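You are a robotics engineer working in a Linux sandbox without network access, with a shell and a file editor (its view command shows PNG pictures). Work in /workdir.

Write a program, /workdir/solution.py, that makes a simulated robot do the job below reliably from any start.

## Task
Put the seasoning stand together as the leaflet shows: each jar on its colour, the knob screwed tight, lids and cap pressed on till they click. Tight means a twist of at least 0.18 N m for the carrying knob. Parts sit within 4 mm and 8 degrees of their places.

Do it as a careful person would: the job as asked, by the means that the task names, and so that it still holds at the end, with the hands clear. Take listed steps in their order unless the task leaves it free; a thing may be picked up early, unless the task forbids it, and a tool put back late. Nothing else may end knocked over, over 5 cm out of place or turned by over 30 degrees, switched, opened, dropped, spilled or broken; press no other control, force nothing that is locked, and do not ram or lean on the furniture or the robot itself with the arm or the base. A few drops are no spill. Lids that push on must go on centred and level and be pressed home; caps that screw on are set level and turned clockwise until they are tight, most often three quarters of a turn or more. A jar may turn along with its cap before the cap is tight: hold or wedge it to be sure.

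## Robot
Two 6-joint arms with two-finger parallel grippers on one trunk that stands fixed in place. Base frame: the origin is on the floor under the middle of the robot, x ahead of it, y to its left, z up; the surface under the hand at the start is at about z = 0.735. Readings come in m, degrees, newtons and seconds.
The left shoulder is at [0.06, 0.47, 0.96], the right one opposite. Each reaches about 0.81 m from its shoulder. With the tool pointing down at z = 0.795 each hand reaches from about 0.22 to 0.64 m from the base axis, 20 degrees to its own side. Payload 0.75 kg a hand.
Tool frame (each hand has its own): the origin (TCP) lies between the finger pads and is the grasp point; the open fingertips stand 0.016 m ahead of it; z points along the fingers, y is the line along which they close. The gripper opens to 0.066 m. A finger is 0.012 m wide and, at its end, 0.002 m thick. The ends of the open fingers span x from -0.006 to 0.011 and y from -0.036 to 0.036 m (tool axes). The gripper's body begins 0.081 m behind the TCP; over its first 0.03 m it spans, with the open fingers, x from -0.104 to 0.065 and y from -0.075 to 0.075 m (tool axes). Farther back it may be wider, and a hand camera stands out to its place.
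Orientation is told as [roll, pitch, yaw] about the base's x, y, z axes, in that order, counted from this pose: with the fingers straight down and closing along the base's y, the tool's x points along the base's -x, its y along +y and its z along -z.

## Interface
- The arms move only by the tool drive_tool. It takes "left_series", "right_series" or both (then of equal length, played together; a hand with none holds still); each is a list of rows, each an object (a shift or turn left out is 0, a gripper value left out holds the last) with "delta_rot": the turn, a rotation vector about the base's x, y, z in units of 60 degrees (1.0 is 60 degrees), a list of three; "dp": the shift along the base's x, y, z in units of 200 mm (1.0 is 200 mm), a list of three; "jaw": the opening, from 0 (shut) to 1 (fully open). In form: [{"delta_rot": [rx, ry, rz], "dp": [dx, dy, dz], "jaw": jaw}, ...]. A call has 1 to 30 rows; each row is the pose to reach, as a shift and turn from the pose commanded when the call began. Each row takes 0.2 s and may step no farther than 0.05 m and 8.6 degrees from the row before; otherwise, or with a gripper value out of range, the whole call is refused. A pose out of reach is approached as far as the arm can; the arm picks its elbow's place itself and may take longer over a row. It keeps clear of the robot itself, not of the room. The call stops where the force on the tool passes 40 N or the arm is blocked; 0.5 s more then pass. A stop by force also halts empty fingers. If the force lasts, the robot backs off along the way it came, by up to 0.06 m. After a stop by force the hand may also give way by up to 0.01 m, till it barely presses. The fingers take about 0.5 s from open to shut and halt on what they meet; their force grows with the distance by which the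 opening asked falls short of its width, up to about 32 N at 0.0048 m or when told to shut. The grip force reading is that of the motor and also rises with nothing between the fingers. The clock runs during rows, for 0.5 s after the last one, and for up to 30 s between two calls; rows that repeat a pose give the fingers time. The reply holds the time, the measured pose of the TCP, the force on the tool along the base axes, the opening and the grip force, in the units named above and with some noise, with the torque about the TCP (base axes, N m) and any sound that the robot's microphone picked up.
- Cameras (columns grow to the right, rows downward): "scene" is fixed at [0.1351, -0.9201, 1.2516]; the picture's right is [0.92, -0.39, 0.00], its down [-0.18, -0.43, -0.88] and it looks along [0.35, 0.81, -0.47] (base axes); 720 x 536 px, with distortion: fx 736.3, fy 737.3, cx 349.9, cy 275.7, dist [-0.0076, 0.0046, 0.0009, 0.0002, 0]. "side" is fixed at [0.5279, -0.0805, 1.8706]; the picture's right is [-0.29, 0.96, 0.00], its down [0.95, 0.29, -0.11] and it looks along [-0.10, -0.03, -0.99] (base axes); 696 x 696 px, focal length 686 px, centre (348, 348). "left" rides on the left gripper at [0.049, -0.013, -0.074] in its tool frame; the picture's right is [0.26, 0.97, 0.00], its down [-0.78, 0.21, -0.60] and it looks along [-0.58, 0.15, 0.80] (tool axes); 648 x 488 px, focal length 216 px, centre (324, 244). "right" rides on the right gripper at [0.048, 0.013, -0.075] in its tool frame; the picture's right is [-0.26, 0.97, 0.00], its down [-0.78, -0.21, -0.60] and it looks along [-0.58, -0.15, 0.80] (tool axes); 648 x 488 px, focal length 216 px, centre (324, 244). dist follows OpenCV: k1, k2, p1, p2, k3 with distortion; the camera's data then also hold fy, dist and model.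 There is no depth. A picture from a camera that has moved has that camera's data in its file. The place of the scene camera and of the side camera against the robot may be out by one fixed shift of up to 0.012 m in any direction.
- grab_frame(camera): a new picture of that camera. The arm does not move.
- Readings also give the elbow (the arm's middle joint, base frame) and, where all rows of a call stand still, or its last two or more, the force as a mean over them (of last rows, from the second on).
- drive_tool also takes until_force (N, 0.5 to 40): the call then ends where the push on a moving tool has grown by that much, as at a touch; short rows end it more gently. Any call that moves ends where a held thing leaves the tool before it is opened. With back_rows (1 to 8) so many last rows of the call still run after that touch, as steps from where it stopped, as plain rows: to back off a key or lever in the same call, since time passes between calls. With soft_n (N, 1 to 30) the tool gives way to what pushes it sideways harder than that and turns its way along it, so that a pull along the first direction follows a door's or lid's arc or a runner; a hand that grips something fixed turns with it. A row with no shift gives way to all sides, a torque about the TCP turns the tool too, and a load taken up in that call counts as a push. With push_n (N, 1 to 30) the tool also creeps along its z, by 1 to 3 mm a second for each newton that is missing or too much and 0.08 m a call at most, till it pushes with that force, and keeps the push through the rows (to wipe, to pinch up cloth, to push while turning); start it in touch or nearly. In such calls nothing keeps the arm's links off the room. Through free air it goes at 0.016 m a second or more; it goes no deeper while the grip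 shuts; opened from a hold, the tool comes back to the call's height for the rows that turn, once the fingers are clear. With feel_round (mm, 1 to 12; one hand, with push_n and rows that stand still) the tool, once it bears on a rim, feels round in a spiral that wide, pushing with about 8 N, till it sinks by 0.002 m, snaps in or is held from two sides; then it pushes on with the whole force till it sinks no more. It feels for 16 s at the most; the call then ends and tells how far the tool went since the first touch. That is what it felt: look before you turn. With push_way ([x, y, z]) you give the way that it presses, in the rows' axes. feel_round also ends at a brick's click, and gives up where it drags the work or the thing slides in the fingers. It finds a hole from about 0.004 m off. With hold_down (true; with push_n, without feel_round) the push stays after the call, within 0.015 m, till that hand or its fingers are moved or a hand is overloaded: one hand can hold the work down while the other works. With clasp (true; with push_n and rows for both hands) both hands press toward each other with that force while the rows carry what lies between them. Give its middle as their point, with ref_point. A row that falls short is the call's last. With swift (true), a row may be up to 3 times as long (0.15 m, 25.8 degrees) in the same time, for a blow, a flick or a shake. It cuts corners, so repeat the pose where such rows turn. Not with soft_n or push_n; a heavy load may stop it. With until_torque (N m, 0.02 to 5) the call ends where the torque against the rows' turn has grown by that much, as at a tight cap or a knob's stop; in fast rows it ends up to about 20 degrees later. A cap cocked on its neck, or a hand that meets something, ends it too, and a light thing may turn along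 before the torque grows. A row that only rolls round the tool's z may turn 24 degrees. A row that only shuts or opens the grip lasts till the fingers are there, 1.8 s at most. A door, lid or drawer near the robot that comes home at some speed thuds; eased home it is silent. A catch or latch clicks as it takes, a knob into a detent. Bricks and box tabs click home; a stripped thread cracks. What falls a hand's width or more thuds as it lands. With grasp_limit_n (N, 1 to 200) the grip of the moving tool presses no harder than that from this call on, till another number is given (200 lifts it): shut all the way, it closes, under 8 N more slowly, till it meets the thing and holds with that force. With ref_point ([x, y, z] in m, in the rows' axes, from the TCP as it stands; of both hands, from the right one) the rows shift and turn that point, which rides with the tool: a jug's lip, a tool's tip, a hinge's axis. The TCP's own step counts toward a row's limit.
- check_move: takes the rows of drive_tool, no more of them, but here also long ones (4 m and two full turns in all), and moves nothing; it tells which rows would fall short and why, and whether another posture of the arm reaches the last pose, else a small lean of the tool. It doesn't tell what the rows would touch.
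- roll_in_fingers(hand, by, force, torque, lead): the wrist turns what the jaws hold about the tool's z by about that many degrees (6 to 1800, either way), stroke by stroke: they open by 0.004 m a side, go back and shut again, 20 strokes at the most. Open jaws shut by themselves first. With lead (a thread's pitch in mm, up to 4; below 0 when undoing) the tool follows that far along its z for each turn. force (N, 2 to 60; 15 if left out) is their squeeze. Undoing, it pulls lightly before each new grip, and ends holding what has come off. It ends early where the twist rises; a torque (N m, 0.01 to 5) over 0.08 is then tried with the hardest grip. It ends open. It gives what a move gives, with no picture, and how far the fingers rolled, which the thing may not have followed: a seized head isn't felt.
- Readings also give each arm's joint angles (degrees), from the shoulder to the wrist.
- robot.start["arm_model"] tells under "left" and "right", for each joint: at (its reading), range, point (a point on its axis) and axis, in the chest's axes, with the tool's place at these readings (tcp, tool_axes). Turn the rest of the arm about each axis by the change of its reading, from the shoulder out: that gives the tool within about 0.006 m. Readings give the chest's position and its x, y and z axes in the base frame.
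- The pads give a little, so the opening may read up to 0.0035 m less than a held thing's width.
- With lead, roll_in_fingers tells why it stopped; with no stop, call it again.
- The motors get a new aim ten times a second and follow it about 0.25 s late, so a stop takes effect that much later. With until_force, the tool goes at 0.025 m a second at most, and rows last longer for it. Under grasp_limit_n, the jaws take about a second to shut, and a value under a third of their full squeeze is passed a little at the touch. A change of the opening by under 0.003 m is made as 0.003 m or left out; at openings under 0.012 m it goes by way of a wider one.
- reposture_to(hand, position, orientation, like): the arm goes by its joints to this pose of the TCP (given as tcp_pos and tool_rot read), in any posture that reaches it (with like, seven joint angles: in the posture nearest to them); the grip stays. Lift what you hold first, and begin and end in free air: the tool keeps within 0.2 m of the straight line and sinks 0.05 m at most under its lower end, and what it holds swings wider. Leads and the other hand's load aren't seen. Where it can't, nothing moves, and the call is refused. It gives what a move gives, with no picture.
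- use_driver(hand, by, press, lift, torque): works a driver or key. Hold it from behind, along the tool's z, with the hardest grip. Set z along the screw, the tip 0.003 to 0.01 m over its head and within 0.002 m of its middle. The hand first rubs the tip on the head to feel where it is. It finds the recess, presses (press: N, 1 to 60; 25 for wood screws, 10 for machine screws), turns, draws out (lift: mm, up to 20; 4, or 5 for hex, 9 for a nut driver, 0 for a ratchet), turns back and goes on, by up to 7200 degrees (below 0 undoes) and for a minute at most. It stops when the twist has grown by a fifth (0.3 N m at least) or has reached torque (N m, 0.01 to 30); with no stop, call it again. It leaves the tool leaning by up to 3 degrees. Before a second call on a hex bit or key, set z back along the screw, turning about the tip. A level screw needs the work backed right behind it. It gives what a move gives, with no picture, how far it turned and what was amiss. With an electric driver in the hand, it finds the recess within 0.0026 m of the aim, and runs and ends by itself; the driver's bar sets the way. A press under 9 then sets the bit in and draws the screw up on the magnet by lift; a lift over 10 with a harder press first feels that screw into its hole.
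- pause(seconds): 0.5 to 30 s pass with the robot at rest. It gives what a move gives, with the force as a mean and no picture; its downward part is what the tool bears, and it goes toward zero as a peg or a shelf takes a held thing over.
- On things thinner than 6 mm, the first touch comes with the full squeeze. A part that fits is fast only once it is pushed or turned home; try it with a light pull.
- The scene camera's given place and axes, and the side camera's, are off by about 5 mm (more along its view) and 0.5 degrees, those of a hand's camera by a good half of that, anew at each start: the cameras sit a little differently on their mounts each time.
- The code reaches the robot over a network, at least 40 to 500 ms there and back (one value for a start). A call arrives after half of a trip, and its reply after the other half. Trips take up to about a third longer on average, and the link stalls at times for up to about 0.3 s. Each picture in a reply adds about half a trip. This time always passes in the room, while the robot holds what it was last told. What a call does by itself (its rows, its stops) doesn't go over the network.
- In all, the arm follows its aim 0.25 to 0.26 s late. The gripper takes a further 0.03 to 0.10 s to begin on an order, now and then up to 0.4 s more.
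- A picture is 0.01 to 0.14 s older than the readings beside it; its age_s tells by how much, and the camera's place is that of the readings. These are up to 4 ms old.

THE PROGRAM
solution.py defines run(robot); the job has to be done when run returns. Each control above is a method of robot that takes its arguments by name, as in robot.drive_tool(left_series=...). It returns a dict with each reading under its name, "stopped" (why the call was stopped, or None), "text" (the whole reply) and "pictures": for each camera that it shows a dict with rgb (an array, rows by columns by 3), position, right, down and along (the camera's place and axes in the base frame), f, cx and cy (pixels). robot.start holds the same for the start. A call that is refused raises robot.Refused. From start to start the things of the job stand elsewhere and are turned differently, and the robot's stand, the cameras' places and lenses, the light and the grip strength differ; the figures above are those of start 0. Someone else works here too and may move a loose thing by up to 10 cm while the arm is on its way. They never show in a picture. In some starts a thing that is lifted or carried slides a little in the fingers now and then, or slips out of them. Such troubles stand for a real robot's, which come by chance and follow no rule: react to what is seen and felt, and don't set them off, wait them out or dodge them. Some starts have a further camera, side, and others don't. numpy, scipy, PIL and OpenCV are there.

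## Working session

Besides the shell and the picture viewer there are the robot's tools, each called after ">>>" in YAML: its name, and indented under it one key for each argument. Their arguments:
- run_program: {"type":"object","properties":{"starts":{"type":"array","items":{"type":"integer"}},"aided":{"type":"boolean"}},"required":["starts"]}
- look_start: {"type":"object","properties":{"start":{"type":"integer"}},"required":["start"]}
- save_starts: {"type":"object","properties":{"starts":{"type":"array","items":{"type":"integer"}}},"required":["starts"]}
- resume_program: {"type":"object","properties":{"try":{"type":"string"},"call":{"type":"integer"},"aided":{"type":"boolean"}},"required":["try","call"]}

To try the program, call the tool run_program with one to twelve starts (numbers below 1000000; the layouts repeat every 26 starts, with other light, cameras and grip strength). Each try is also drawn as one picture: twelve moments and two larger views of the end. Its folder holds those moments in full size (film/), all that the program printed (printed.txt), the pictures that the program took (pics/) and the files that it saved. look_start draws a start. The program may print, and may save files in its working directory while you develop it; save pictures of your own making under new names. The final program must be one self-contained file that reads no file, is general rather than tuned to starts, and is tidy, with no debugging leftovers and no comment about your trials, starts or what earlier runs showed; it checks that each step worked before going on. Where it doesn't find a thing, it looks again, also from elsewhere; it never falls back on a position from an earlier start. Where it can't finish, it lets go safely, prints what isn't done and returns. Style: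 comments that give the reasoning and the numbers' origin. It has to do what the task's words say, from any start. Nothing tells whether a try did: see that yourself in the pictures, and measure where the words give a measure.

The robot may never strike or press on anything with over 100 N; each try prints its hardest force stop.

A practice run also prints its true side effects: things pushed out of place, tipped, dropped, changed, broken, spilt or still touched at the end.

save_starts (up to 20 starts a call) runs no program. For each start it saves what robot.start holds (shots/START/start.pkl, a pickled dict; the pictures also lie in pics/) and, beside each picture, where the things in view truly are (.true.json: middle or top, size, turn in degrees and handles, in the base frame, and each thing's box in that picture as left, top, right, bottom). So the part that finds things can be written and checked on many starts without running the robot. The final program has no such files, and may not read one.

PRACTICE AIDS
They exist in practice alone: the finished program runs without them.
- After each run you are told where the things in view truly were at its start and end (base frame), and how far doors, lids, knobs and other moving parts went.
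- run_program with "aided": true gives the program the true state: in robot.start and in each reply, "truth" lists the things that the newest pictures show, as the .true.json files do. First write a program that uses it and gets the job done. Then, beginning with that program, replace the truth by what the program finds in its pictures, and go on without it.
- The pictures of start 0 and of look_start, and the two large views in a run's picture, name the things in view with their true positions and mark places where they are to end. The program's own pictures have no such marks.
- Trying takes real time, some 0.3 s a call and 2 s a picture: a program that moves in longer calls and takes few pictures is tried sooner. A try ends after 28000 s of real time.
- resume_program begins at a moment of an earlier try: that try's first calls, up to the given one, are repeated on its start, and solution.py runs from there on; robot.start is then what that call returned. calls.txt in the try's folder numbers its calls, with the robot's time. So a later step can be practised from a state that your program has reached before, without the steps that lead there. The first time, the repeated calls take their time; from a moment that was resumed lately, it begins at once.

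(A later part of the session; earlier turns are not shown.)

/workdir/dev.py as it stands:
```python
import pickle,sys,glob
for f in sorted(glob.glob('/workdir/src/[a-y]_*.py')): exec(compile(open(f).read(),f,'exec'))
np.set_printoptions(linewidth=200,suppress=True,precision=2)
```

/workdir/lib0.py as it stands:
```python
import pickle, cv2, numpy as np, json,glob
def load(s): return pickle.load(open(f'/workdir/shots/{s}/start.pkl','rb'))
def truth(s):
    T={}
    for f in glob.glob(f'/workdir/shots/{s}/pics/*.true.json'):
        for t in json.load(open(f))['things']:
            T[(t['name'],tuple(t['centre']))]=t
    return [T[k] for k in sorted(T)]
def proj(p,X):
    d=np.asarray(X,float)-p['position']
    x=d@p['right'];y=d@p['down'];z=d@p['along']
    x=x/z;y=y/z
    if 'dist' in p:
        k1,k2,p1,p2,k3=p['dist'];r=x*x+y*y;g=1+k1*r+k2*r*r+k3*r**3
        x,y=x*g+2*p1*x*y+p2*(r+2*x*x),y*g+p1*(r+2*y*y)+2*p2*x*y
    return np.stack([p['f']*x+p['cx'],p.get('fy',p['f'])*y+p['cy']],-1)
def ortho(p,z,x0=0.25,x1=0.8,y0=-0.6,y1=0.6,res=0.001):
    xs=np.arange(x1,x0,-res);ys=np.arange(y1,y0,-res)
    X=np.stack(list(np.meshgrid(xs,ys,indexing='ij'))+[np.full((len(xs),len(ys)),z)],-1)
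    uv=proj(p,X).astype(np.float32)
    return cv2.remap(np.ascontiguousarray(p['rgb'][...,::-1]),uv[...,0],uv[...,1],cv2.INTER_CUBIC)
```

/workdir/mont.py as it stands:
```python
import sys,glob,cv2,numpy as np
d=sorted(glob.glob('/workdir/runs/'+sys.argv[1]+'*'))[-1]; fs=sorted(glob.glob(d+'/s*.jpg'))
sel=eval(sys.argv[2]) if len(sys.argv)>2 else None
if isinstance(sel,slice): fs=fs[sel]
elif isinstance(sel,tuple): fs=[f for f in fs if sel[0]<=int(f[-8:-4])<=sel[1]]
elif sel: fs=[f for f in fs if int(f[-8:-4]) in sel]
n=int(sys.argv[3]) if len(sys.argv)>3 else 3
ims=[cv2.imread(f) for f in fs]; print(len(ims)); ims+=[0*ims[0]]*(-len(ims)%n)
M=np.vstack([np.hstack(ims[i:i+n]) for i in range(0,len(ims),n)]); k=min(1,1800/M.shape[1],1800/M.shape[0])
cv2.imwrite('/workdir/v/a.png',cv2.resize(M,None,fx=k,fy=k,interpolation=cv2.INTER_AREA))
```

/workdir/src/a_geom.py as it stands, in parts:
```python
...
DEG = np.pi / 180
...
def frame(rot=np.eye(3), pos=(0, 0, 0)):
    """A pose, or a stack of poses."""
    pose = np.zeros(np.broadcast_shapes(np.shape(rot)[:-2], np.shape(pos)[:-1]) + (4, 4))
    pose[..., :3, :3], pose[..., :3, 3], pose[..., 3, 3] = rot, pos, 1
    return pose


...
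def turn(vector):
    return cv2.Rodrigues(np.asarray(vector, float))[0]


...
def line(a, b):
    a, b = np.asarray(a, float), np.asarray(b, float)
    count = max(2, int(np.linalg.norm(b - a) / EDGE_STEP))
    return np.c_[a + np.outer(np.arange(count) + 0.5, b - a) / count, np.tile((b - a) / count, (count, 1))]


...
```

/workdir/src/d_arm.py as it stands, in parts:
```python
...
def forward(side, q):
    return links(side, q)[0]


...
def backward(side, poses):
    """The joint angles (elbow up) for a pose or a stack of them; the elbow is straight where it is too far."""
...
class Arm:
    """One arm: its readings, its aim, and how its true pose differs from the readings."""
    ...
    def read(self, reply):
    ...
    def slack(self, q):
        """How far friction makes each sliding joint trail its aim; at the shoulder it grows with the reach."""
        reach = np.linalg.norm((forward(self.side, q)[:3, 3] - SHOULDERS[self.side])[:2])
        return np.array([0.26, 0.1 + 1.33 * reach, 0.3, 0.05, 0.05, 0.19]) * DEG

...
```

>>> run_program:
  starts: [1,9,25]
  aided: true

```text
start 1: the program ran to its end; ended at 125 s after 101 calls; force stops 0; side effects: sn handle is still touched; picture: runs/010_start1/film.png
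truly, at the start (base frame, m): bamboo spacer middle [0.362, -0.197, 0.75], turned -116.0 degrees; bamboo guard plate middle [0.595, 0.229, 0.763], turned -90.0 degrees; chilli jar middle [0.364, -0.262, 0.77], turned 75.0 degrees; sugar jar middle [0.443, -0.444, 0.78], turned -144.0 degrees; peanut jar middle [0.528, -0.311, 0.78], turned -90.0 degrees; pickle jar middle [0.543, -0.403, 0.78], turned -154.0 degrees; bamboo spoon middle [0.445, 0.319, 0.796], turned -90.0 degrees; bamboo spoon middle [0.445, 0.259, 0.796], turned -90.0 degrees; bamboo spoon middle [0.445, 0.199, 0.796], turned -90.0 degrees; bamboo spoon middle [0.445, 0.139, 0.796], turned -90.0 degrees; toothpick pot middle [0.66, 0.057, 0.78], turned -99.0 degrees; carrying knob middle [0.51, -0.231, 0.79], turned -90.0 degrees; jar lid middle [0.643, -0.126, 0.757], turned 10.0 degrees; jar lid middle [0.624, -0.234, 0.757], turned -157.0 degrees; jar lid middle [0.625, -0.311, 0.757], turned -90.0 degrees; jar lid middle [0.634, -0.454, 0.757], turned -115.0 degrees
truly, at the end (base frame, m): bamboo spacer middle [0.478, -0.06, 0.78], turned -155.0 degrees; bamboo guard plate middle [0.479, -0.059, 0.798], turned -86.0 degrees; chilli jar middle [0.364, -0.262, 0.77], turned 75.0 degrees; sugar jar middle [0.443, -0.444, 0.78], turned -144.0 degrees; peanut jar middle [0.528, -0.311, 0.78], turned -90.0 degrees; pickle jar middle [0.543, -0.403, 0.78], turned -154.0 degrees; bamboo spoon middle [0.445, 0.319, 0.796], turned -90.0 degrees; bamboo spoon middle [0.445, 0.259, 0.796], turned -90.0 degrees; bamboo spoon middle [0.445, 0.199, 0.796], turned -90.0 degrees; bamboo spoon middle [0.445, 0.139, 0.796], turned -90.0 degrees; toothpick pot middle [0.66, 0.057, 0.78], turned -99.0 degrees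; carrying knob middle [0.479, -0.059, 0.851], turned -75.0 degrees; jar lid middle [0.643, -0.126, 0.757], turned 10.0 degrees; jar lid middle [0.624, -0.234, 0.757], turned -157.0 degrees; jar lid middle [0.625, -0.311, 0.757], turned -90.0 degrees; jar lid middle [0.634, -0.454, 0.757], turned -115.0 degrees
10 spacer: right at[ 0.  0. 19.] pitch 7 q[ 41.  29. 111.   7.  35. -57.] op 38 cost 2.5 to [481. -57. 766.] z1.0
  held 20 foot [ 4.9 -0.1 27.8] axis [ -5.9   0.2 -84.1] 0.0195
  over 22 foot [ 5.1 -0.3 28.9] axis [ -8.9   0.5 -81.1] spacer foot [-4.9 -1.9 67.2] tilt [2.  3.7]
   peck 0 31 [ 0.  -0.7  1.5] [-1.3 -0.1 -1. ] [-1.8  0.  -0.8] [-0.1  0.1]
   peck 1 38 [-0.4  0.5  2.5] [-0.1 -0.6 -2.2] [-0.6 -0.4 -2.1] [-0.4 -0.1]
  done 42 spacer foot [ 0.  -0.3 19.5] tilt [1.6 0.6]
    truth bamboo spacer [480. -57. 780.] tilt 0 yaw -157.0
42 plate: left at[-10.  25.   5.] pitch 25 q[-17.  44.  81. -26.  37.  56.] op 66 cost 2.7 to [481. -57. 794.] z1.0
  held 53 foot [-17.8  -0.7  24.5] axis [-22.5   0.3 -67.5] 0.0515
  over 55 foot [-17.8  -0.6  24.5] axis [-22.3   0.3 -67.7] plate foot [ 4.6  1.8 77.4] tilt [-0.1 -0.4] yaw -0.5
   peck 0 64 [ 0.1 -0.4  1.7] [ 1.   1.7 -9. ] [ 0.7  0.8 -8.2] [-1.2  2. ]
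  done 68 plate foot [ 0.2  1.2 50.8] tilt [0.6 0.4] yaw 3.6
    truth bamboo guard plate [480. -58. 797.] tilt 0 yaw -86.0
== saved plate at call 68
68 knob: right at[ 0.  0. 79.] pitch 20 q[29. 28. 98. -1. 34. -2.] op 49 cost 2.1 to [481. -57. 815.] z1.0
  held 79 foot [31.1 -1.  82.6] axis [-20.7   0.7 -69.3] 0.0323
  over 81 foot [30.4 -0.9 83.1] axis [-20.2   0.6 -69.8] knob foot [ 5.7 -3.7 88. ] tilt [-0. -0.]
knob foot [-1.8 -0.9 68.2] tilt [ 0.3 -0. ]
== saved knob at call 95
65 knob foot [ 0.9 -1.7 65.3] tilt [-0.2  0.1] [2.  0.7 3.2]
    knob foot [ 0.2 -1.9 65.3] tilt [-0.1  0.2]
62 knob foot [ 0.9 -2.1 60.7] tilt [-0.1  0.2] [2.7 1.9 2.1]
    knob foot [ 0.4 -1.3 60.3] tilt [0.5 0. ]
58 knob foot [ 1.7 -1.  60.4] tilt [-0.1 -0.3] [11.5  9.2 -1.6]
    knob foot [ 0.4 -0.7 60.5] tilt [ 0.4 -0.2]
== saved knob2 at call 101
calls 101 real 138 cpu 5

start 9: the program ran to its end; ended at 152 s after 112 calls; force stops 1, the hardest at 48 N; side effects: sn handle is still touched; picture: runs/010_start9/film.png
truly, at the start (base frame, m): bamboo spacer middle [0.411, -0.256, 0.76], turned -168.0 degrees; bamboo guard plate middle [0.595, 0.179, 0.763], turned -90.0 degrees; chilli jar middle [0.344, -0.332, 0.77], turned 110.0 degrees; sugar jar middle [0.474, -0.591, 0.76], turned -3.0 degrees; peanut jar middle [0.528, -0.361, 0.78], turned -90.0 degrees; pickle jar middle [0.528, -0.451, 0.78], turned -90.0 degrees; bamboo spoon middle [0.445, 0.269, 0.796], turned -90.0 degrees; bamboo spoon middle [0.445, 0.209, 0.796], turned -90.0 degrees; bamboo spoon middle [0.445, 0.149, 0.796], turned -90.0 degrees; bamboo spoon middle [0.445, 0.089, 0.796], turned -90.0 degrees; toothpick pot middle [0.656, 0.017, 0.78], turned 145.0 degrees;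 carrying knob middle [0.51, -0.281, 0.79], turned -90.0 degrees; jar lid middle [0.625, -0.181, 0.757], turned -90.0 degrees; jar lid middle [0.649, -0.261, 0.757], turned 43.0 degrees; jar lid middle [0.608, -0.35, 0.757], turned -170.0 degrees; jar lid middle [0.622, -0.492, 0.757], turned -73.0 degrees
truly, at the end (base frame, m): bamboo spacer middle [0.48, -0.109, 0.78], turned -158.0 degrees; bamboo guard plate middle [0.479, -0.109, 0.797], turned -90.0 degrees; chilli jar middle [0.344, -0.332, 0.77], turned 110.0 degrees; sugar jar middle [0.474, -0.591, 0.76], turned -3.0 degrees; peanut jar middle [0.528, -0.361, 0.78], turned -90.0 degrees; pickle jar middle [0.528, -0.451, 0.78], turned -90.0 degrees; bamboo spoon middle [0.445, 0.269, 0.796], turned -90.0 degrees; bamboo spoon middle [0.445, 0.209, 0.796], turned -90.0 degrees; bamboo spoon middle [0.445, 0.149, 0.796], turned -90.0 degrees; bamboo spoon middle [0.445, 0.089, 0.796], turned -90.0 degrees; toothpick pot middle [0.656, 0.017, 0.78], turned 145.0 degrees; carrying knob middle [0.479, -0.108, 0.851], turned -74.0 degrees; jar lid middle [0.625, -0.181, 0.757], turned -90.0 degrees; jar lid middle [0.649, -0.261, 0.757], turned 43.0 degrees; jar lid middle [0.608, -0.35, 0.757], turned -170.0 degrees; jar lid middle [0.622, -0.492, 0.757], turned -73.0 degrees
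10 spacer: right at[ 0.  0. 19.] pitch 7 q[ 32.  28. 111.   0.  35. -17.] op 38 cost 2.2 to [ 482. -106.  766.] z1.0
  held 21 foot [ 4.  -0.5 30.3] axis [ -8.6   0.1 -81.4] 0.0205
  over 23 foot [ 4.  -0.5 30.5] axis [ -8.5   0.2 -81.5] spacer foot [-3.9 -1.3 67.8] tilt [0.4 0.9]
   peck 0 29 [ 0.2 -0.   2.7] [ 2.2  0.1 -3.8] [ 2.2 -0.1 -3.7] [-0.3 -0.1]
  done 33 spacer foot [-0.2 -0.6 20.8] tilt [-0.3 -0.6]
    truth bamboo spacer [ 482. -107.  780.] tilt 0 yaw -157.0
33 plate: left at[-35. 104.   5.] pitch 15 q[-21.  41.  85.   6.  41. -28.] op 58 cost 3.5 to [ 483. -105.  794.] z1.0
   [35] STOP stopped in row 6 (left hand): the force on the tool passed its limit at 48 N (the readings are from after the stop); the commanded pose is now the measured one
  held 48 foot [ -29.3 -104.1   21.7] axis [-14.6  -0.1 -75.4] 0.0409
  over 50 foot [ -29.4 -104.1   21.9] axis [-14.7  -0.2 -75.3] plate foot [ 2.9 -1.1 73.9] tilt [-1.  -0.4] yaw 0.1
   peck 0 59 [-0.5 -0.2  1.6] [ 1.7 -1.2  0.8] [ 1.4 -1.4  0.8] [-0.2 -0.1]
   peck 1 71 [0.1 0.  3.1] [ 2.2 -1.6  1.8] [ 2.  -1.6  1.8] [-0.3  0.3]
   peck 2 76 [-0.1  0.3  2.8] [ 0.2  0.3 -2.5] [ 0.1  0.2 -2.3] [ 0. -0.]
  done 80 plate foot [-0.4  0.4 49.7] tilt [ 0.1 -0. ] yaw -0.1
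    truth bamboo guard plate [ 482. -106.  797.] tilt 0 yaw -90.0
== saved plate at call 80
80 knob: right at[ 0.  0. 79.] pitch 10 q[23. 30. 93. -1. 48. -9.] op 49 cost 1.9 to [ 483. -105.  815.] z1.0
  held 90 foot [17.1 -1.3 87.2] axis [-10.8   0.9 -79.2] 0.032
  over 92 foot [16.7 -1.1 87.2] axis [-10.8   0.6 -79.2] knob foot [-0.8  0.8 89.3] tilt [0.3 0.3]
knob foot [-1.1 -0.6 68.8] tilt [0.2 0.2]
== saved knob at call 106
65 knob foot [-2.7 -2.1 60.3] tilt [0.3 0.2] [2.1 3.3 1.3]
    knob foot [-1.3 -1.3 60.9] tilt [-0.7 -0.6]
62 knob foot [-2.5 -2.9 59. ] tilt [0.3 0.2] [-7.4 -6.5 -2. ]
    knob foot [-2.6 -2.5 60. ] tilt [0.9 0.6]
58 knob foot [-2.  -1.6 59.3] tilt [0.5 0.1] [8.9 8.8 1.1]
    knob foot [-0.9 -1.8 60. ] tilt [1.  0.4]
== saved knob2 at call 112
calls 112 real 146 cpu 5

start 25: the program ran to its end; ended at 94 s after 59 calls; force stops 0; side effects: sn guard is still touched; picture: runs/010_start25/film.png
truly, at the start (base frame, m): bamboo spacer middle [0.4, -0.23, 0.76], turned 133.0 degrees; bamboo guard plate middle [0.595, 0.229, 0.763], turned -90.0 degrees; chilli jar middle [0.36, -0.296, 0.77], turned -151.0 degrees; sugar jar middle [0.437, -0.463, 0.78], turned -3.0 degrees; peanut jar middle [0.528, -0.311, 0.78], turned -90.0 degrees; pickle jar middle [0.511, -0.445, 0.78], turned 94.0 degrees; bamboo spoon middle [0.445, 0.319, 0.796], turned -90.0 degrees; bamboo spoon middle [0.445, 0.259, 0.796], turned -90.0 degrees; bamboo spoon middle [0.445, 0.199, 0.796], turned -90.0 degrees; bamboo spoon middle [0.445, 0.139, 0.796], turned -90.0 degrees; toothpick pot middle [0.657, 0.052, 0.78], turned -47.0 degrees; carrying knob middle [0.51, -0.231, 0.79], turned -90.0 degrees; jar lid middle [0.625, -0.131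, 0.757], turned -90.0 degrees; jar lid middle [0.631, -0.211, 0.757], turned -121.0 degrees; jar lid middle [0.625, -0.311, 0.757], turned -90.0 degrees; jar lid middle [0.602, -0.418, 0.757], turned -106.0 degrees
truly, at the end (base frame, m): bamboo spacer middle [0.481, -0.057, 0.78], turned 159.0 degrees; bamboo guard plate middle [0.479, -0.052, 0.816], turned -90.0 degrees; chilli jar middle [0.36, -0.296, 0.77], turned -151.0 degrees; sugar jar middle [0.437, -0.463, 0.78], turned -4.0 degrees; peanut jar middle [0.528, -0.311, 0.78], turned -90.0 degrees; pickle jar middle [0.511, -0.445, 0.78], turned 94.0 degrees; bamboo spoon middle [0.445, 0.319, 0.796], turned -90.0 degrees; bamboo spoon middle [0.445, 0.259, 0.796], turned -90.0 degrees; bamboo spoon middle [0.445, 0.199, 0.796], turned -90.0 degrees; bamboo spoon middle [0.445, 0.139, 0.796], turned -90.0 degrees; toothpick pot middle [0.657, 0.052, 0.78], turned -47.0 degrees; carrying knob middle [0.51, -0.231, 0.79], turned -90.0 degrees; jar lid middle [0.625, -0.131, 0.757], turned -90.0 degrees; jar lid middle [0.631, -0.211, 0.757], turned -121.0 degrees; jar lid middle [0.625, -0.311, 0.757], turned -90.0 degrees; jar lid middle [0.602, -0.418, 0.757], turned -106.0 degrees
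10 spacer: right at[ 0.  0. 19.] pitch 7 q[ 36.  28. 110.  -2.  34.   8.] op 38 cost 2.4 to [482. -56. 766.] z1.0
  held 19 foot [ 6.4 -0.4 28. ] axis [ -8.6   0.2 -81.4] 0.0195
  over 21 foot [ 6.5 -0.5 28. ] axis [ -8.8  -0.1 -81.2] spacer foot [-4.2 -3.  66.6] tilt [1.1 0.8]
   peck 0 30 [0.4 0.1 4. ] [ 0.7 -0.8 -3.4] [ 0.8 -0.6 -3.6] [-0.4 -0.1]
  done 34 spacer foot [-0.2 -0.5 21.4] tilt [ 0.3 -0.2]
    truth bamboo spacer [481. -57. 780.] tilt 0 yaw 159.0
34 plate: left at[-10.  25.   5.] pitch 25 q[-17.  44.  81. -27.  37.  58.] op 66 cost 2.7 to [482. -56. 794.] z1.0
  held 44 foot [-18.5  -0.5  23.5] axis [-19.6  -0.5 -70.4] 0.0512
  over 46 foot [-18.6  -0.5  23.5] axis [-19.3  -0.5 -70.7] plate foot [ 4.2 -2.1 75.9] tilt [-0.7 -0.4] yaw -0.6
Traceback (most recent call last):
  File "solution.py", line 1274, in run
    try: main(R)
         ~~~~^^^
  File "solution.py", line 1293, in main
    job(W,named(W,'plate'),Spot(B,shift(*mm(0,0,PLATE_FOOT)),stud))
    ~~~^^^^^^^^^^^^^^^^^^^^^^^^^^^^^^^^^^^^^^^^^^^^^^^^^^^^^^^^^^^^
  File "solution.py", line 1282, in job
    for on,p in m.to.mouths: c.enter(on,p)
                             ~~~~~~~^^^^^^
  File "solution.py", line 1186, in enter
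    self.look()
    ~~~~~~~~~^^
  File "solution.py", line 1165, in look
    return check(self.world, self.arm, self.thing, *others)
  File "solution.py", line 1117, in check
    raise Missed(f"the {thing.name} isn't seen where it was")
<run_path>.Missed: the plate isn't seen where it was

calls 59 real 93 cpu 4
```

```bash
cd /workdir && export OMP_NUM_THREADS=1 OPENBLAS_NUM_THREADS=1 && ls runs/010_start9 | head -50 | tr '\n' ' '; sed -n 30,42p runs/010_start9/calls.txt | cut -c1-200; python mont.py 010_start25 "(44,60)" 3; python - <<'E'
import pickle,numpy as np
np.set_printoptions(linewidth=200,suppress=True,precision=2)
L=pickle.load(open('/workdir/runs/010_start9/log.pkl','rb'))
for n,k,kw,o in L[32:37]:
    if k=='drive_tool':
        s=list(kw)[0]; print(n,s,len(kw[s]),o['left_tcp_pos'],o['left_joint angles'],o['left_wrist_force'],o['right_tcp_pos'],o['stopped'])
        if n==35: print(np.array([r['dp']+r['delta_rot'] for r in kw[s]]))
print(L[4][3].get('left_tcp_pos'),L[4][3].get('left_joint angles'))
E
```

```text
calls.txt film film.png knob.state knob2.state log.pkl pics plate.state printed.txt s0003.jpg s0005.jpg s0008.jpg s0010.jpg s0012.jpg s0014.jpg s0016.jpg s0021.jpg s0023.jpg s0027.jpg s0029.jpg s0033.jpg s0036.jpg s0039.jpg s0041.jpg s0048.jpg s0050.jpg s0057.jpg s0059.jpg s0067.jpg s0069.jpg s0071.jpg s0074.jpg s0076.jpg s0080.jpg s0083.jpg s0085.jpg s0087.jpg s0090.jpg s0092.jpg s0099.jpg s0106.jpg s0108.jpg s0110.jpg s0112.jpg solution.py 30 43.9 s drive_tool
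31 45.4 s drive_tool
32 47.5 s drive_tool
33 47.9 s grab_frame
34 52.4 s drive_tool
35 54.5 s drive_tool
36 54.8 s grab_frame
37 61.9 s drive_tool
38 64.0 s drive_tool
39 64.4 s grab_frame
40 65.9 s drive_tool
41 66.3 s grab_frame
42 67.6 s drive_tool
5
34 right_series 17 [0.3252, 0.4658, 0.9991] [-1.8, -16.5, 0.0, 119.2, 3.7, 77.2, -1.0] [1.3, 0.0, 0.4] [0.3358, -0.4718, 1.0052] None
35 left_series 13 [0.4, 0.4406, 0.9683] [4.5, -2.0, 0.0, 110.3, 0.7, 69.6, 12.3] [0.5, -1.0, 2.5] [0.3343, -0.4721, 1.0048] stopped in row 6 (left hand): the force on the tool passed its limit at 48 N (the readings are from after the stop); the commanded pose is now the measured one
[[ 0.07 -0.03 -0.02  0.01 -0.    0.  ]
 [ 0.21 -0.07 -0.07  0.02 -0.02  0.01]
 [ 0.33 -0.12 -0.12  0.03 -0.04  0.01]
 [ 0.45 -0.18 -0.18  0.04 -0.06  0.02]
 [ 0.56 -0.25 -0.25  0.05 -0.08  0.02]
 [ 0.67 -0.32 -0.33  0.05 -0.09  0.02]
 [ 0.76 -0.4  -0.41  0.06 -0.11  0.02]
 [ 0.85 -0.49 -0.5   0.06 -0.13  0.03]
 [ 0.92 -0.58 -0.59  0.06 -0.15  0.03]
 [ 0.99 -0.67 -0.69  0.05 -0.17  0.02]
 [ 1.04 -0.76 -0.79  0.05 -0.19  0.02]
 [ 1.08 -0.86 -0.89  0.04 -0.21  0.02]
 [ 1.1  -0.9  -0.93  0.04 -0.21  0.02]]
37 left_series 30 [0.5247, 0.3168, 0.8175] [19.4, 31.1, 0.0, 94.1, -4.1, 43.9, 24.7] [-5.9, 2.7, 2.0] [0.3344, -0.4721, 1.005] None
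None None
```

View /workdir/v/a.png

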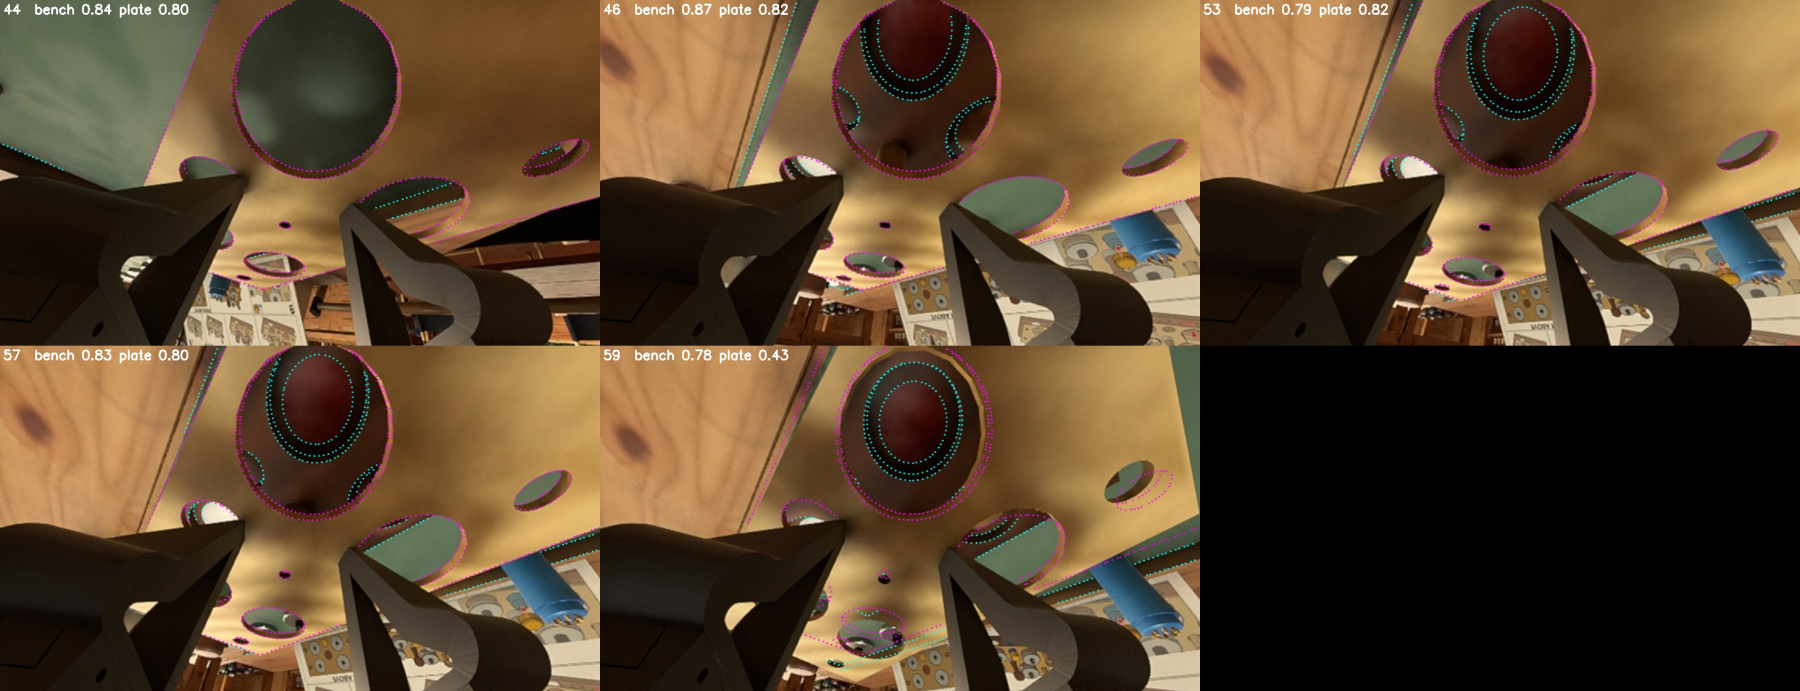

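```bash
cd /workdir && export OMP_NUM_THREADS=1 OPENBLAS_NUM_THREADS=1 && cat > an8.py <<'E'
from dev import *
import lib0
def chain(run,side,s):
    L=pickle.load(open(f'/workdir/runs/{run}/log.pkl','rb'))
    class R: start=lib0.load(s)
    a=Arm(R,side); cmd=forward(side,a.q); out=[]
    for n,k,kw,o in L:
        if k=='drive_tool' and side+'_series' in kw:
            rows=kw[side+'_series']; q0=a.q; c0=backward(side,cmd)
            cs=np.array([backward(side,frame(turn(np.array(r['delta_rot'])*60*DEG)@cmd[:3,:3],cmd[:3,3]+np.array(r['dp'])*0.2)) for r in rows])
            a.read(o); cmd=forward(side,a.q if o['stopped'] else cs[-1])
            out.append((n,len(rows),q0,a.q,c0,cs,a.force,o['stopped'],a.slack(a.q)))
    return out
if __name__=='__main__':
    run,side,s=sys.argv[1],sys.argv[2],int(sys.argv[3]); lo,hi=map(int,sys.argv[4:6])
    for n,k,q0,q1,c0,cs,f,st,sl in chain(run,side,s):
        if lo<=n<=hi: print('%3d %2d dcmd'%(n,k),(cs[-1]-c0)[:3]/DEG,'dq',(q1-q0)[:3]/DEG,'lag',(cs[-1]-q1)/DEG,'sl %.2f'%(sl[1]/DEG),f)
E
python an8.py 010_start9 right 9 80 112; python an8.py 010_start1 right 1 76 101; ls runs/010_start9/film
```

```text
 82 11 dcmd [ 21.72  41.09 -26.1 ] dq [ 21.2   40.62 -24.64] lag [ 0.74  0.4  -1.02 -1.02  0.32  0.8 ] sl 0.74 [-6.6 -2.7  0.9]
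 84  3 dcmd [ 0.27  2.16 -0.24] dq [ 0.39  2.33 -0.66] lag [ 0.63  0.23 -0.61 -0.88 -0.12  1.19] sl 0.75 [-4.9 -3.6  1.5]
 86  3 dcmd [-0.2   2.59  0.83] dq [0.02 2.49 0.48] lag [ 0.41  0.33 -0.26 -1.06  0.09  0.97] sl 0.75 [0.2 0.6 2.5]
 88  2 dcmd [0. 0. 0.] dq [0.05 0.04 0.06] lag [ 0.36  0.29 -0.33 -1.04  0.3   1.05] sl 0.75 [1.3 0.3 5.8]
 89  4 dcmd [ 0.06 -3.75 -1.92] dq [ 0.05 -2.21 -1.18] lag [ 0.37 -1.25 -1.07 -0.93  0.77  1.4 ] sl 0.75 [ 1.1 -0.1 -4.8]
 91 10 dcmd [ 17.9   10.3  -29.37] dq [ 17.9    8.87 -28.87] lag [ 0.38  0.17 -1.57 -0.48  1.12  0.58] sl 0.84 [-8.6 -7.4 -1.7]
 93  4 dcmd [-0.21  1.84  0.56] dq [-0.01  1.92 -0.25] lag [ 0.18  0.09 -0.76 -0.76  0.38  0.64] sl 0.84 [-4.5 -3.4  0.7]
 94  1 dcmd [-0.04 -0.75 -0.41] dq [-0.   -0.01 -0.03] lag [ 0.14 -0.66 -1.14 -0.69  0.69  1.1 ] sl 0.85 [-1.7 -0.6 -2. ]
 95  1 dcmd [-0.   -0.01 -0.04] dq [-0.02  0.01 -0.07] lag [ 0.16 -0.68 -1.11 -0.74  0.81  1.23] sl 0.85 [-4.9 -3.4 -2.6]
 96  1 dcmd [-0.02  0.01 -0.08] dq [-0.01 -0.01 -0.02] lag [ 0.14 -0.65 -1.16 -0.67  0.8   0.84] sl 0.85 [-4.  -2.8 -1.7]
 97  1 dcmd [-0.01  0.97  0.08] dq [0.   0.   0.04] lag [ 0.13  0.31 -1.12 -0.62  0.91  0.34] sl 0.85 [-4.5 -3.2  0.8]
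 98  1 dcmd [ 0.   -0.92 -0.04] dq [-0.01  0.26 -0.21] lag [ 0.14 -0.86 -0.96 -0.53  0.53  0.21] sl 0.84 [-3.1 -2.9 -2.8]
100  1 dcmd [-0.    0.13 -0.14] dq [-0.   -0.04 -0.01] lag [ 0.14 -0.69 -1.08 -0.5   0.51  0.51] sl 0.85 [-1.2 -1.4 -2. ]
101  1 dcmd [-0.01  0.09 -0.08] dq [ 0.    0.03 -0.16] lag [ 0.13 -0.63 -1.   -0.48  0.53  0.9 ] sl 0.85 [-4.  -5.  -2.4]
102  1 dcmd [-0.    0.03 -0.16] dq [ 0.    0.   -0.14] lag [ 0.13 -0.6  -1.02 -0.57  0.47  0.63] sl 0.85 [-5.9 -3.5 -2.7]
103  2 dcmd [ 0.01 -3.47  5.41] dq [-0.07 -2.18  4.05] lag [ 0.21 -1.89  0.35 -0.94 -0.2   0.88] sl 0.84 [ 9.2  8.5 -1. ]
104  1 dcmd [-0.08  1.94 -0.29] dq [-0.   -0.02  0.33] lag [ 0.14  0.07 -0.28 -0.68  0.39  0.47] sl 0.84 [-1.7 -1.   1.4]
105  1 dcmd [-0.   -0.94  0.28] dq [-0.01  0.01  0.45] lag [ 0.14 -0.88 -0.44 -0.82  0.67  0.74] sl 0.84 [7.4 5.8 0.6]
107  1 dcmd [0.01 0.85 1.44] dq [-0.04 -0.02  1.59] lag [ 0.2  -0.01 -0.6  -0.79  0.94  0.52] sl 0.84 [2.1 3.3 1.3]
109  1 dcmd [-0.06  1.16 -2.23] dq [-0.01  0.96 -1.61] lag [ 0.16  0.2  -1.22 -0.85  0.89  0.74] sl 0.84 [-7.4 -6.5 -2. ]
111  1 dcmd [ 0.35 -2.31  2.66] dq [ 0.   -0.56  1.09] lag [ 0.51 -1.56  0.34 -1.09 -0.15  1.08] sl 0.84 [8.9 8.8 1.1]
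 76  1 dcmd [-0.19  0.12  0.44] dq [ 0.01  0.24 -0.04] lag [ 0.04  0.63 -1.1  -1.22  0.18  0.71] sl 0.78 [-3.8 -1.3  3. ]
 77  2 dcmd [0. 0. 0.] dq [-0.01  0.02 -0.03] lag [ 0.04  0.61 -1.07 -1.35  0.22  1.07] sl 0.78 [-5.2 -1.6  2.1]
 78  4 dcmd [-0.05 -3.9  -1.75] dq [ 0.   -2.43 -1.31] lag [-0.   -0.86 -1.51 -0.82  0.68  0.78] sl 0.78 [-0.7  1.5 -5.1]
 80 10 dcmd [ 16.41  11.23 -30.9 ] dq [ 15.99   9.81 -30.11] lag [ 0.42  0.56 -2.3  -0.68  1.16  0.54] sl 0.89 [-8.8 -8.6 -2.4]
 82  4 dcmd [-0.21  1.61  0.53] dq [ 0.04  1.3  -0.12] lag [ 0.16  0.87 -1.64 -0.17  1.24  0.17] sl 0.89 [0.9 0.6 2.8]
 83  2 dcmd [-0.04  0.32 -0.14] dq [0.   0.57 0.08] lag [ 0.13  0.63 -1.86 -0.23  0.86  0.31] sl 0.88 [-7.5 -7.5  0.2]
 84  1 dcmd [ 0.   -0.77  0.02] dq [ 0.    0.01 -0.33] lag [ 0.13 -0.16 -1.51 -0.45  0.43  0.31] sl 0.89 [-7.2 -5.9 -2.3]
 85  1 dcmd [ 0.    0.03 -0.35] dq [-0.01  0.   -0.42] lag [ 0.14 -0.14 -1.44 -0.71  0.38  0.32] sl 0.89 [-6.3 -6.9 -2.2]
 86  1 dcmd [-0.01  1.06 -0.36] dq [ 0.    0.53 -0.29] lag [ 0.12  0.4  -1.51 -0.59  0.4   0.3 ] sl 0.89 [-8.3 -9.4 -1.1]
 87  1 dcmd [ 0.   -0.64 -0.38] dq [-0.02  0.01 -0.63] lag [ 0.15 -0.25 -1.25 -0.65  0.11  0.33] sl 0.89 [-0.3 -0.5 -1.6]
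 89  2 dcmd [ 0.03 -3.2   4.78] dq [ 0.03 -2.01  3.57] lag [ 0.15 -1.45 -0.04 -0.76 -0.37  0.79] sl 0.89 [ 9.4  9.7 -1.1]
 90  2 dcmd [-0.02  2.17 -0.34] dq [0.01 0.05 0.83] lag [ 0.12  0.67 -1.2  -0.5   0.84  0.4 ] sl 0.88 [-0.4 -1.8  1.5]
 91  1 dcmd [ 0.01 -0.99  0.48] dq [-0.09  0.11 -0.01] lag [ 0.22 -0.42 -0.72 -0.88  0.44  0.84] sl 0.88 [3.7 4.9 0.6]
 92  1 dcmd [-0.08 -0.94 -0.06] dq [-0.03 -0.1   0.1 ] lag [ 0.16 -1.27 -0.88 -0.73  0.53  0.95] sl 0.88 [ 7.5  8.1 -2.2]
 93  1 dcmd [-0.03  0.95  0.15] dq [ 0.   -0.05  0.2 ] lag [ 0.13 -0.26 -0.93 -0.63  0.61  0.61] sl 0.88 [2.3 1.8 0.6]
 94  1 dcmd [ 1.14 -1.11  0.15] dq [ 0.8  -0.    0.04] lag [ 0.47 -1.36 -0.82 -0.94  0.5   0.76] sl 0.88 [ 4.4  3.4 -3.9]
 96  1 dcmd [-0.27  2.13  0.25] dq [0.03 0.07 0.47] lag [ 0.18  0.7  -1.05 -0.57  0.84  0.47] sl 0.88 [2.  0.7 3.2]
 98  1 dcmd [0.02 0.1  0.47] dq [-0.02  0.33  0.33] lag [ 0.23  0.46 -0.9  -0.52  0.74  0.35] sl 0.88 [2.7 1.9 2.1]
100  1 dcmd [ 0.55 -1.91  1.33] dq [ 0.07 -0.45  0.95] lag [ 0.7  -1.   -0.53 -1.08  0.67  0.87] sl 0.88 [11.5  9.2 -1.6]
00_0s.png
01_12s.png
02_24s.png
03_41s.png
04_54s.png
05_68s.png
06_79s.png
07_90s.png
08_101s.png
09_124s.png
10_139s.png
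11_152s.png
```

View /workdir/runs/010_start9/film.png

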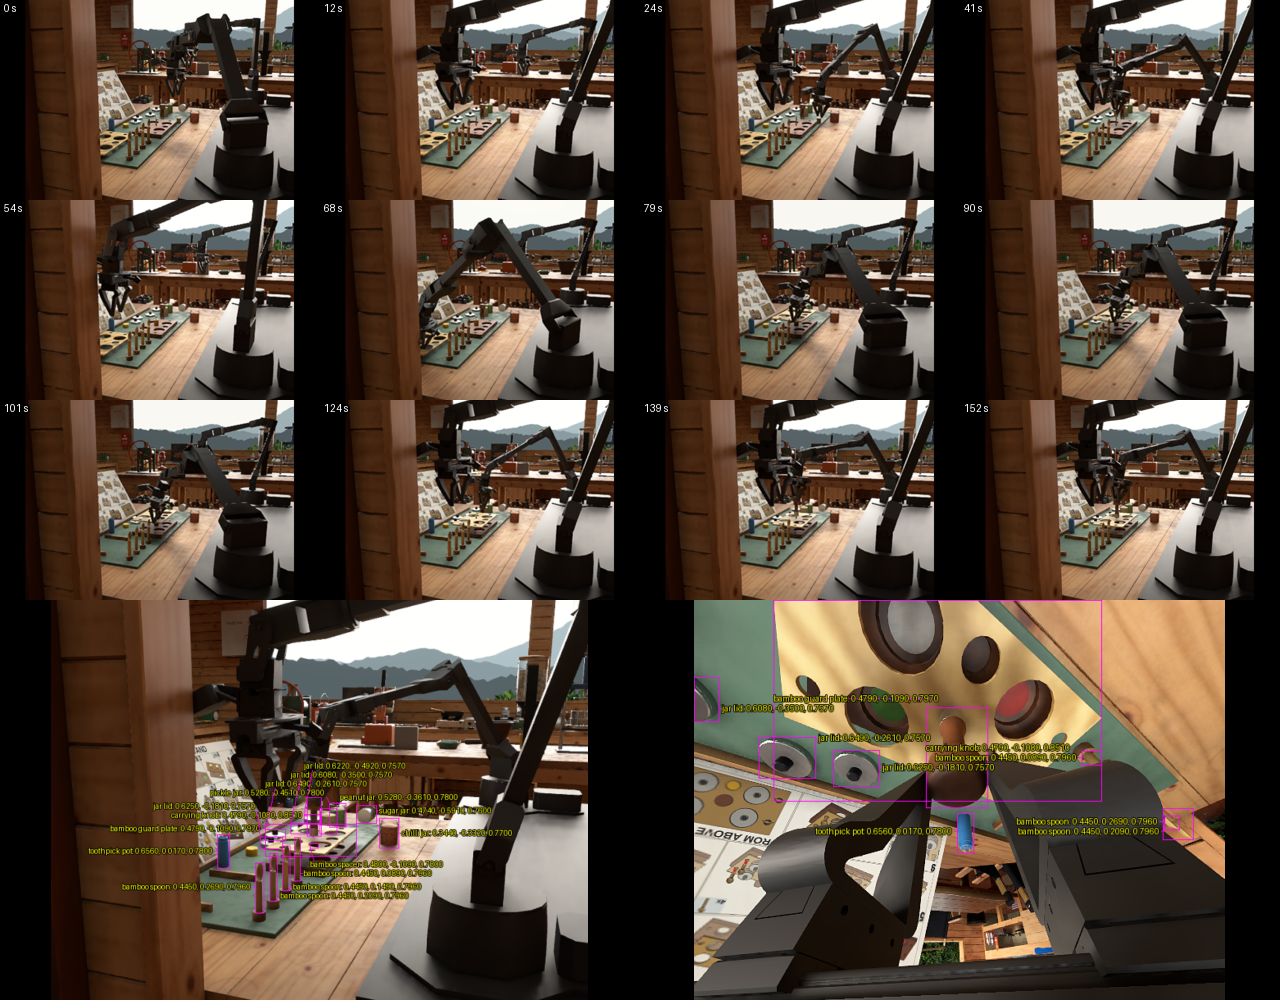

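```bash
cd /workdir && export OMP_NUM_THREADS=1 OPENBLAS_NUM_THREADS=1 && ls runs/010_start9/pics | head -30 | tr '\n' ' '; python - <<'E'
import cv2,numpy as np,lib0,glob
a=cv2.imread('runs/010_start9/film/04_54s.png'); print(a.shape)
f=[x for x in sorted(glob.glob('runs/010_start9/pics/*left*.png'))]; print(f[:6])
S=lib0.load(9); print({k:np.round(p['position'],2) for k,p in S['pictures'].items()})
ims=[a]+[cv2.imread(x) for x in f[3:4]]
for s in (9,13,7,18):
    P=lib0.load(s)['pictures']; print(s,{k:np.round(p['position'],2) for k,p in P.items()})
    ims.append(P['scene']['rgb'][...,::-1])
ims=[cv2.resize(np.ascontiguousarray(i),(600,450)) for i in ims]
cv2.imwrite('v/a.png',np.vstack([np.hstack(ims[:3]),np.hstack(ims[3:6])]))
E
```

```text
000_left.json 000_left.png 000_right.json 000_right.png 000_scene.json 000_scene.png 000_side.json 000_side.png 003_left.json 003_left.png 006_left.json 006_left.png 010_right.json 010_right.png 013_right.json 013_right.png 015_right.json 015_right.png 018_right.json 018_right.png 020_right.json 020_right.png 026_right.json 026_right.png 029_right.json 029_right.png 033_right.json 033_right.png 036_right.json 036_right.png (400, 640, 3)
['runs/010_start9/pics/000_left.png', 'runs/010_start9/pics/003_left.png', 'runs/010_start9/pics/006_left.png', 'runs/010_start9/pics/045_left.png', 'runs/010_start9/pics/049_left.png', 'runs/010_start9/pics/051_left.png']
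{'scene': array([0.04, 1.09, 1.14]), 'right': array([ 0.35, -0.34,  1.12]), 'left': array([0.3 , 0.02, 1.03]), 'side': array([0.18, 0.04, 1.85])}
9 {'scene': array([0.04, 1.09, 1.14]), 'right': array([ 0.35, -0.34,  1.12]), 'left': array([0.3 , 0.02, 1.03]), 'side': array([0.18, 0.04, 1.85])}
13 {'scene': array([0.24, 0.77, 1.21]), 'right': array([ 0.34, -0.35,  1.1 ]), 'left': array([0.3 , 0.  , 1.07]), 'side': array([0.26, 0.12, 1.84])}
7 {'scene': array([0.2 , 1.05, 1.08]), 'right': array([ 0.23, -0.07,  1.15]), 'left': array([0.31, 0.27, 1.07]), 'side': array([0.19, 0.32, 1.86])}
18 {'scene': array([-0.04, -1.33,  1.2 ]), 'right': array([ 0.32, -0.37,  1.12]), 'left': array([ 0.3 , -0.  ,  1.06]), 'side': array([ 0.25, -0.04,  1.87])}
```

View /workdir/v/a.png

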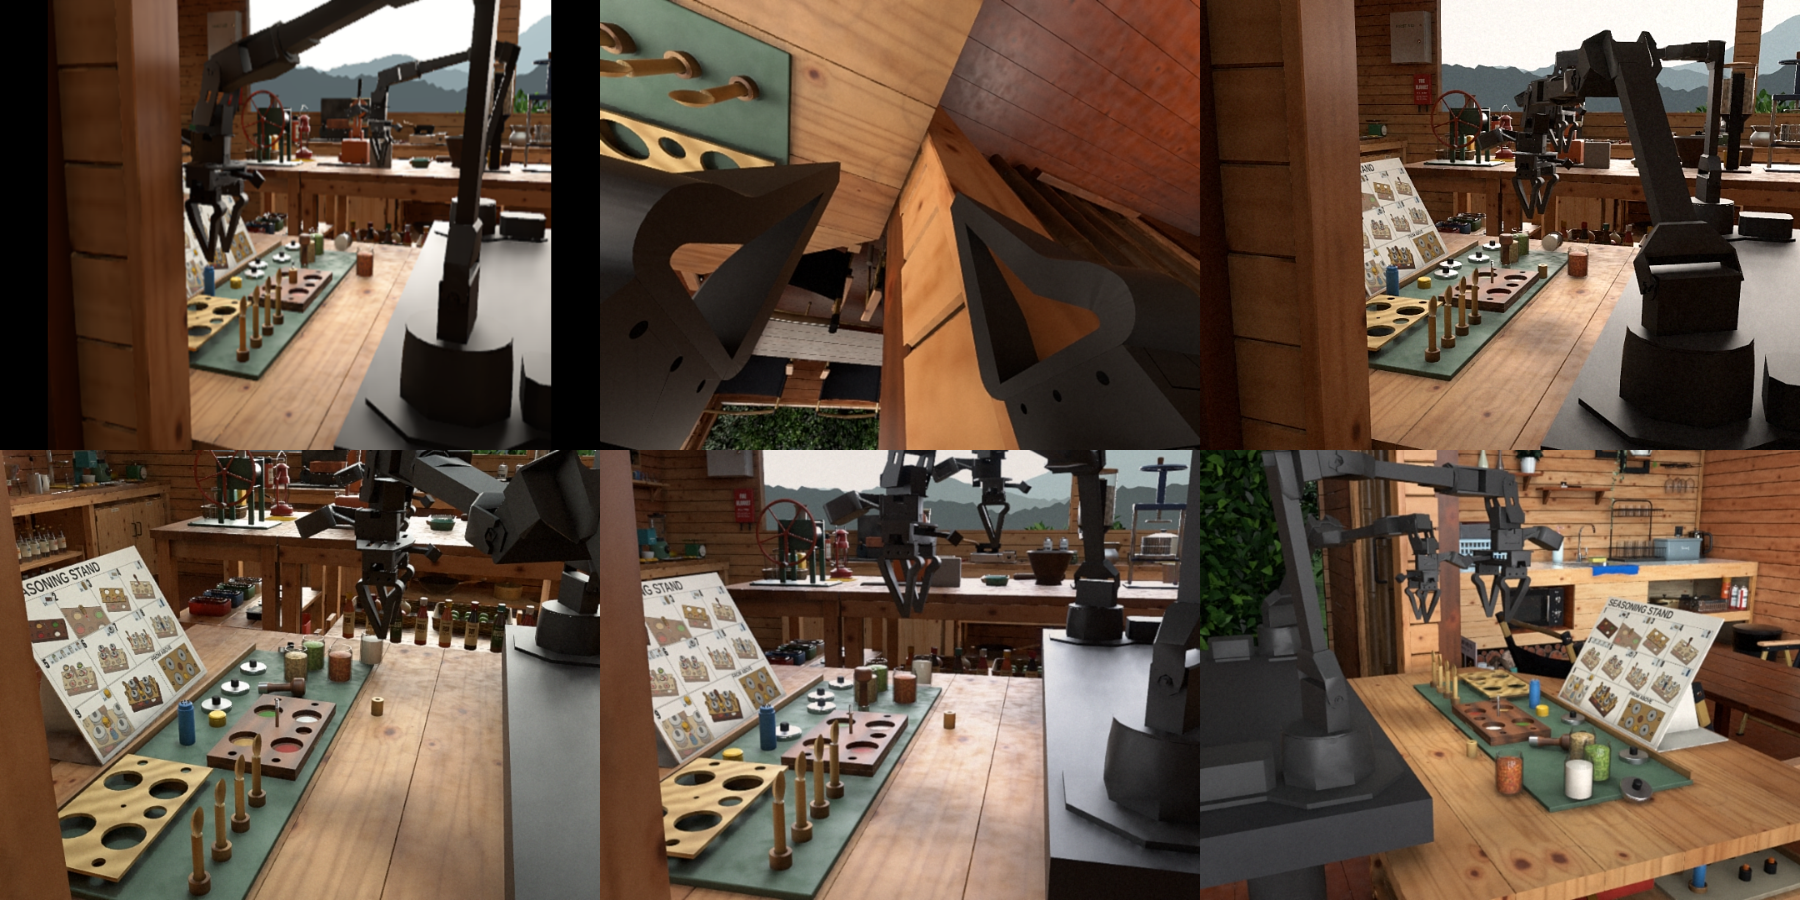

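```bash
cd /workdir && export OMP_NUM_THREADS=1 OPENBLAS_NUM_THREADS=1 && python - <<'E'
import cv2,numpy as np,lib0,json
ims=[]
for s in (9,13,7):
    P=lib0.load(s)['pictures']; T=lib0.truth(s); pl=next(t for t in T if 'plate' in t['name'])['centre']; b=np.array([pl[0]-0.1129,pl[1]-0.2847])
    p=P['side']; o=lib0.ortho(p,0.735,b[0]-0.4,b[0]+0.6,b[1]-0.7,b[1]+0.9,0.002).copy()
    for x in np.arange(-0.4,0.6,0.1): r=int((0.6-x)/0.002); cv2.line(o,(0,r),(800,r),(255,255,0),1); cv2.putText(o,'%.1f'%x,(0,r-2),0,0.4,(255,255,255))
    for y in np.arange(-0.7,0.9,0.1): c=int((0.9-y)/0.002); cv2.line(o,(c,0),(c,500),(255,255,0),1); cv2.putText(o,'%.1f'%y,(c+2,10),0,0.4,(255,255,255))
    ims.append(o[:500,:800]); print(s,np.array(p['position'])-np.r_[b,0])
p=json.load(open('runs/010_start9/pics/045_left.json')); p['rgb']=cv2.imread('runs/010_start9/pics/045_left.png')[...,::-1]; b=np.array([0.482,-0.1056])
for k in ('position','right','down','along'): p[k]=np.array(p[k])
print(p['position']-np.r_[b,0])
o=lib0.ortho(p,0.735,b[0]-0.4,b[0]+0.6,b[1]-0.7,b[1]+0.9,0.002).copy()
for x in np.arange(-0.4,0.6,0.1): r=int((0.6-x)/0.002); cv2.line(o,(0,r),(800,r),(255,255,0),1)
for y in np.arange(-0.7,0.9,0.1): c=int((0.9-y)/0.002); cv2.line(o,(c,0),(c,500),(255,255,0),1); cv2.putText(o,'%.1f'%y,(c+2,10),0,0.4,(255,255,255))
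ims.append(o[:500,:800])
cv2.imwrite('v/a.png',np.vstack([np.hstack(ims[:2]),np.hstack(ims[2:])]))
E
```

```text
9 [-0.2974  0.1478  1.8543]
13 [-0.2735  0.2217  1.8398]
7 [-0.2873  0.1743  1.8627]
[-0.1311  0.5274  1.0416]
```

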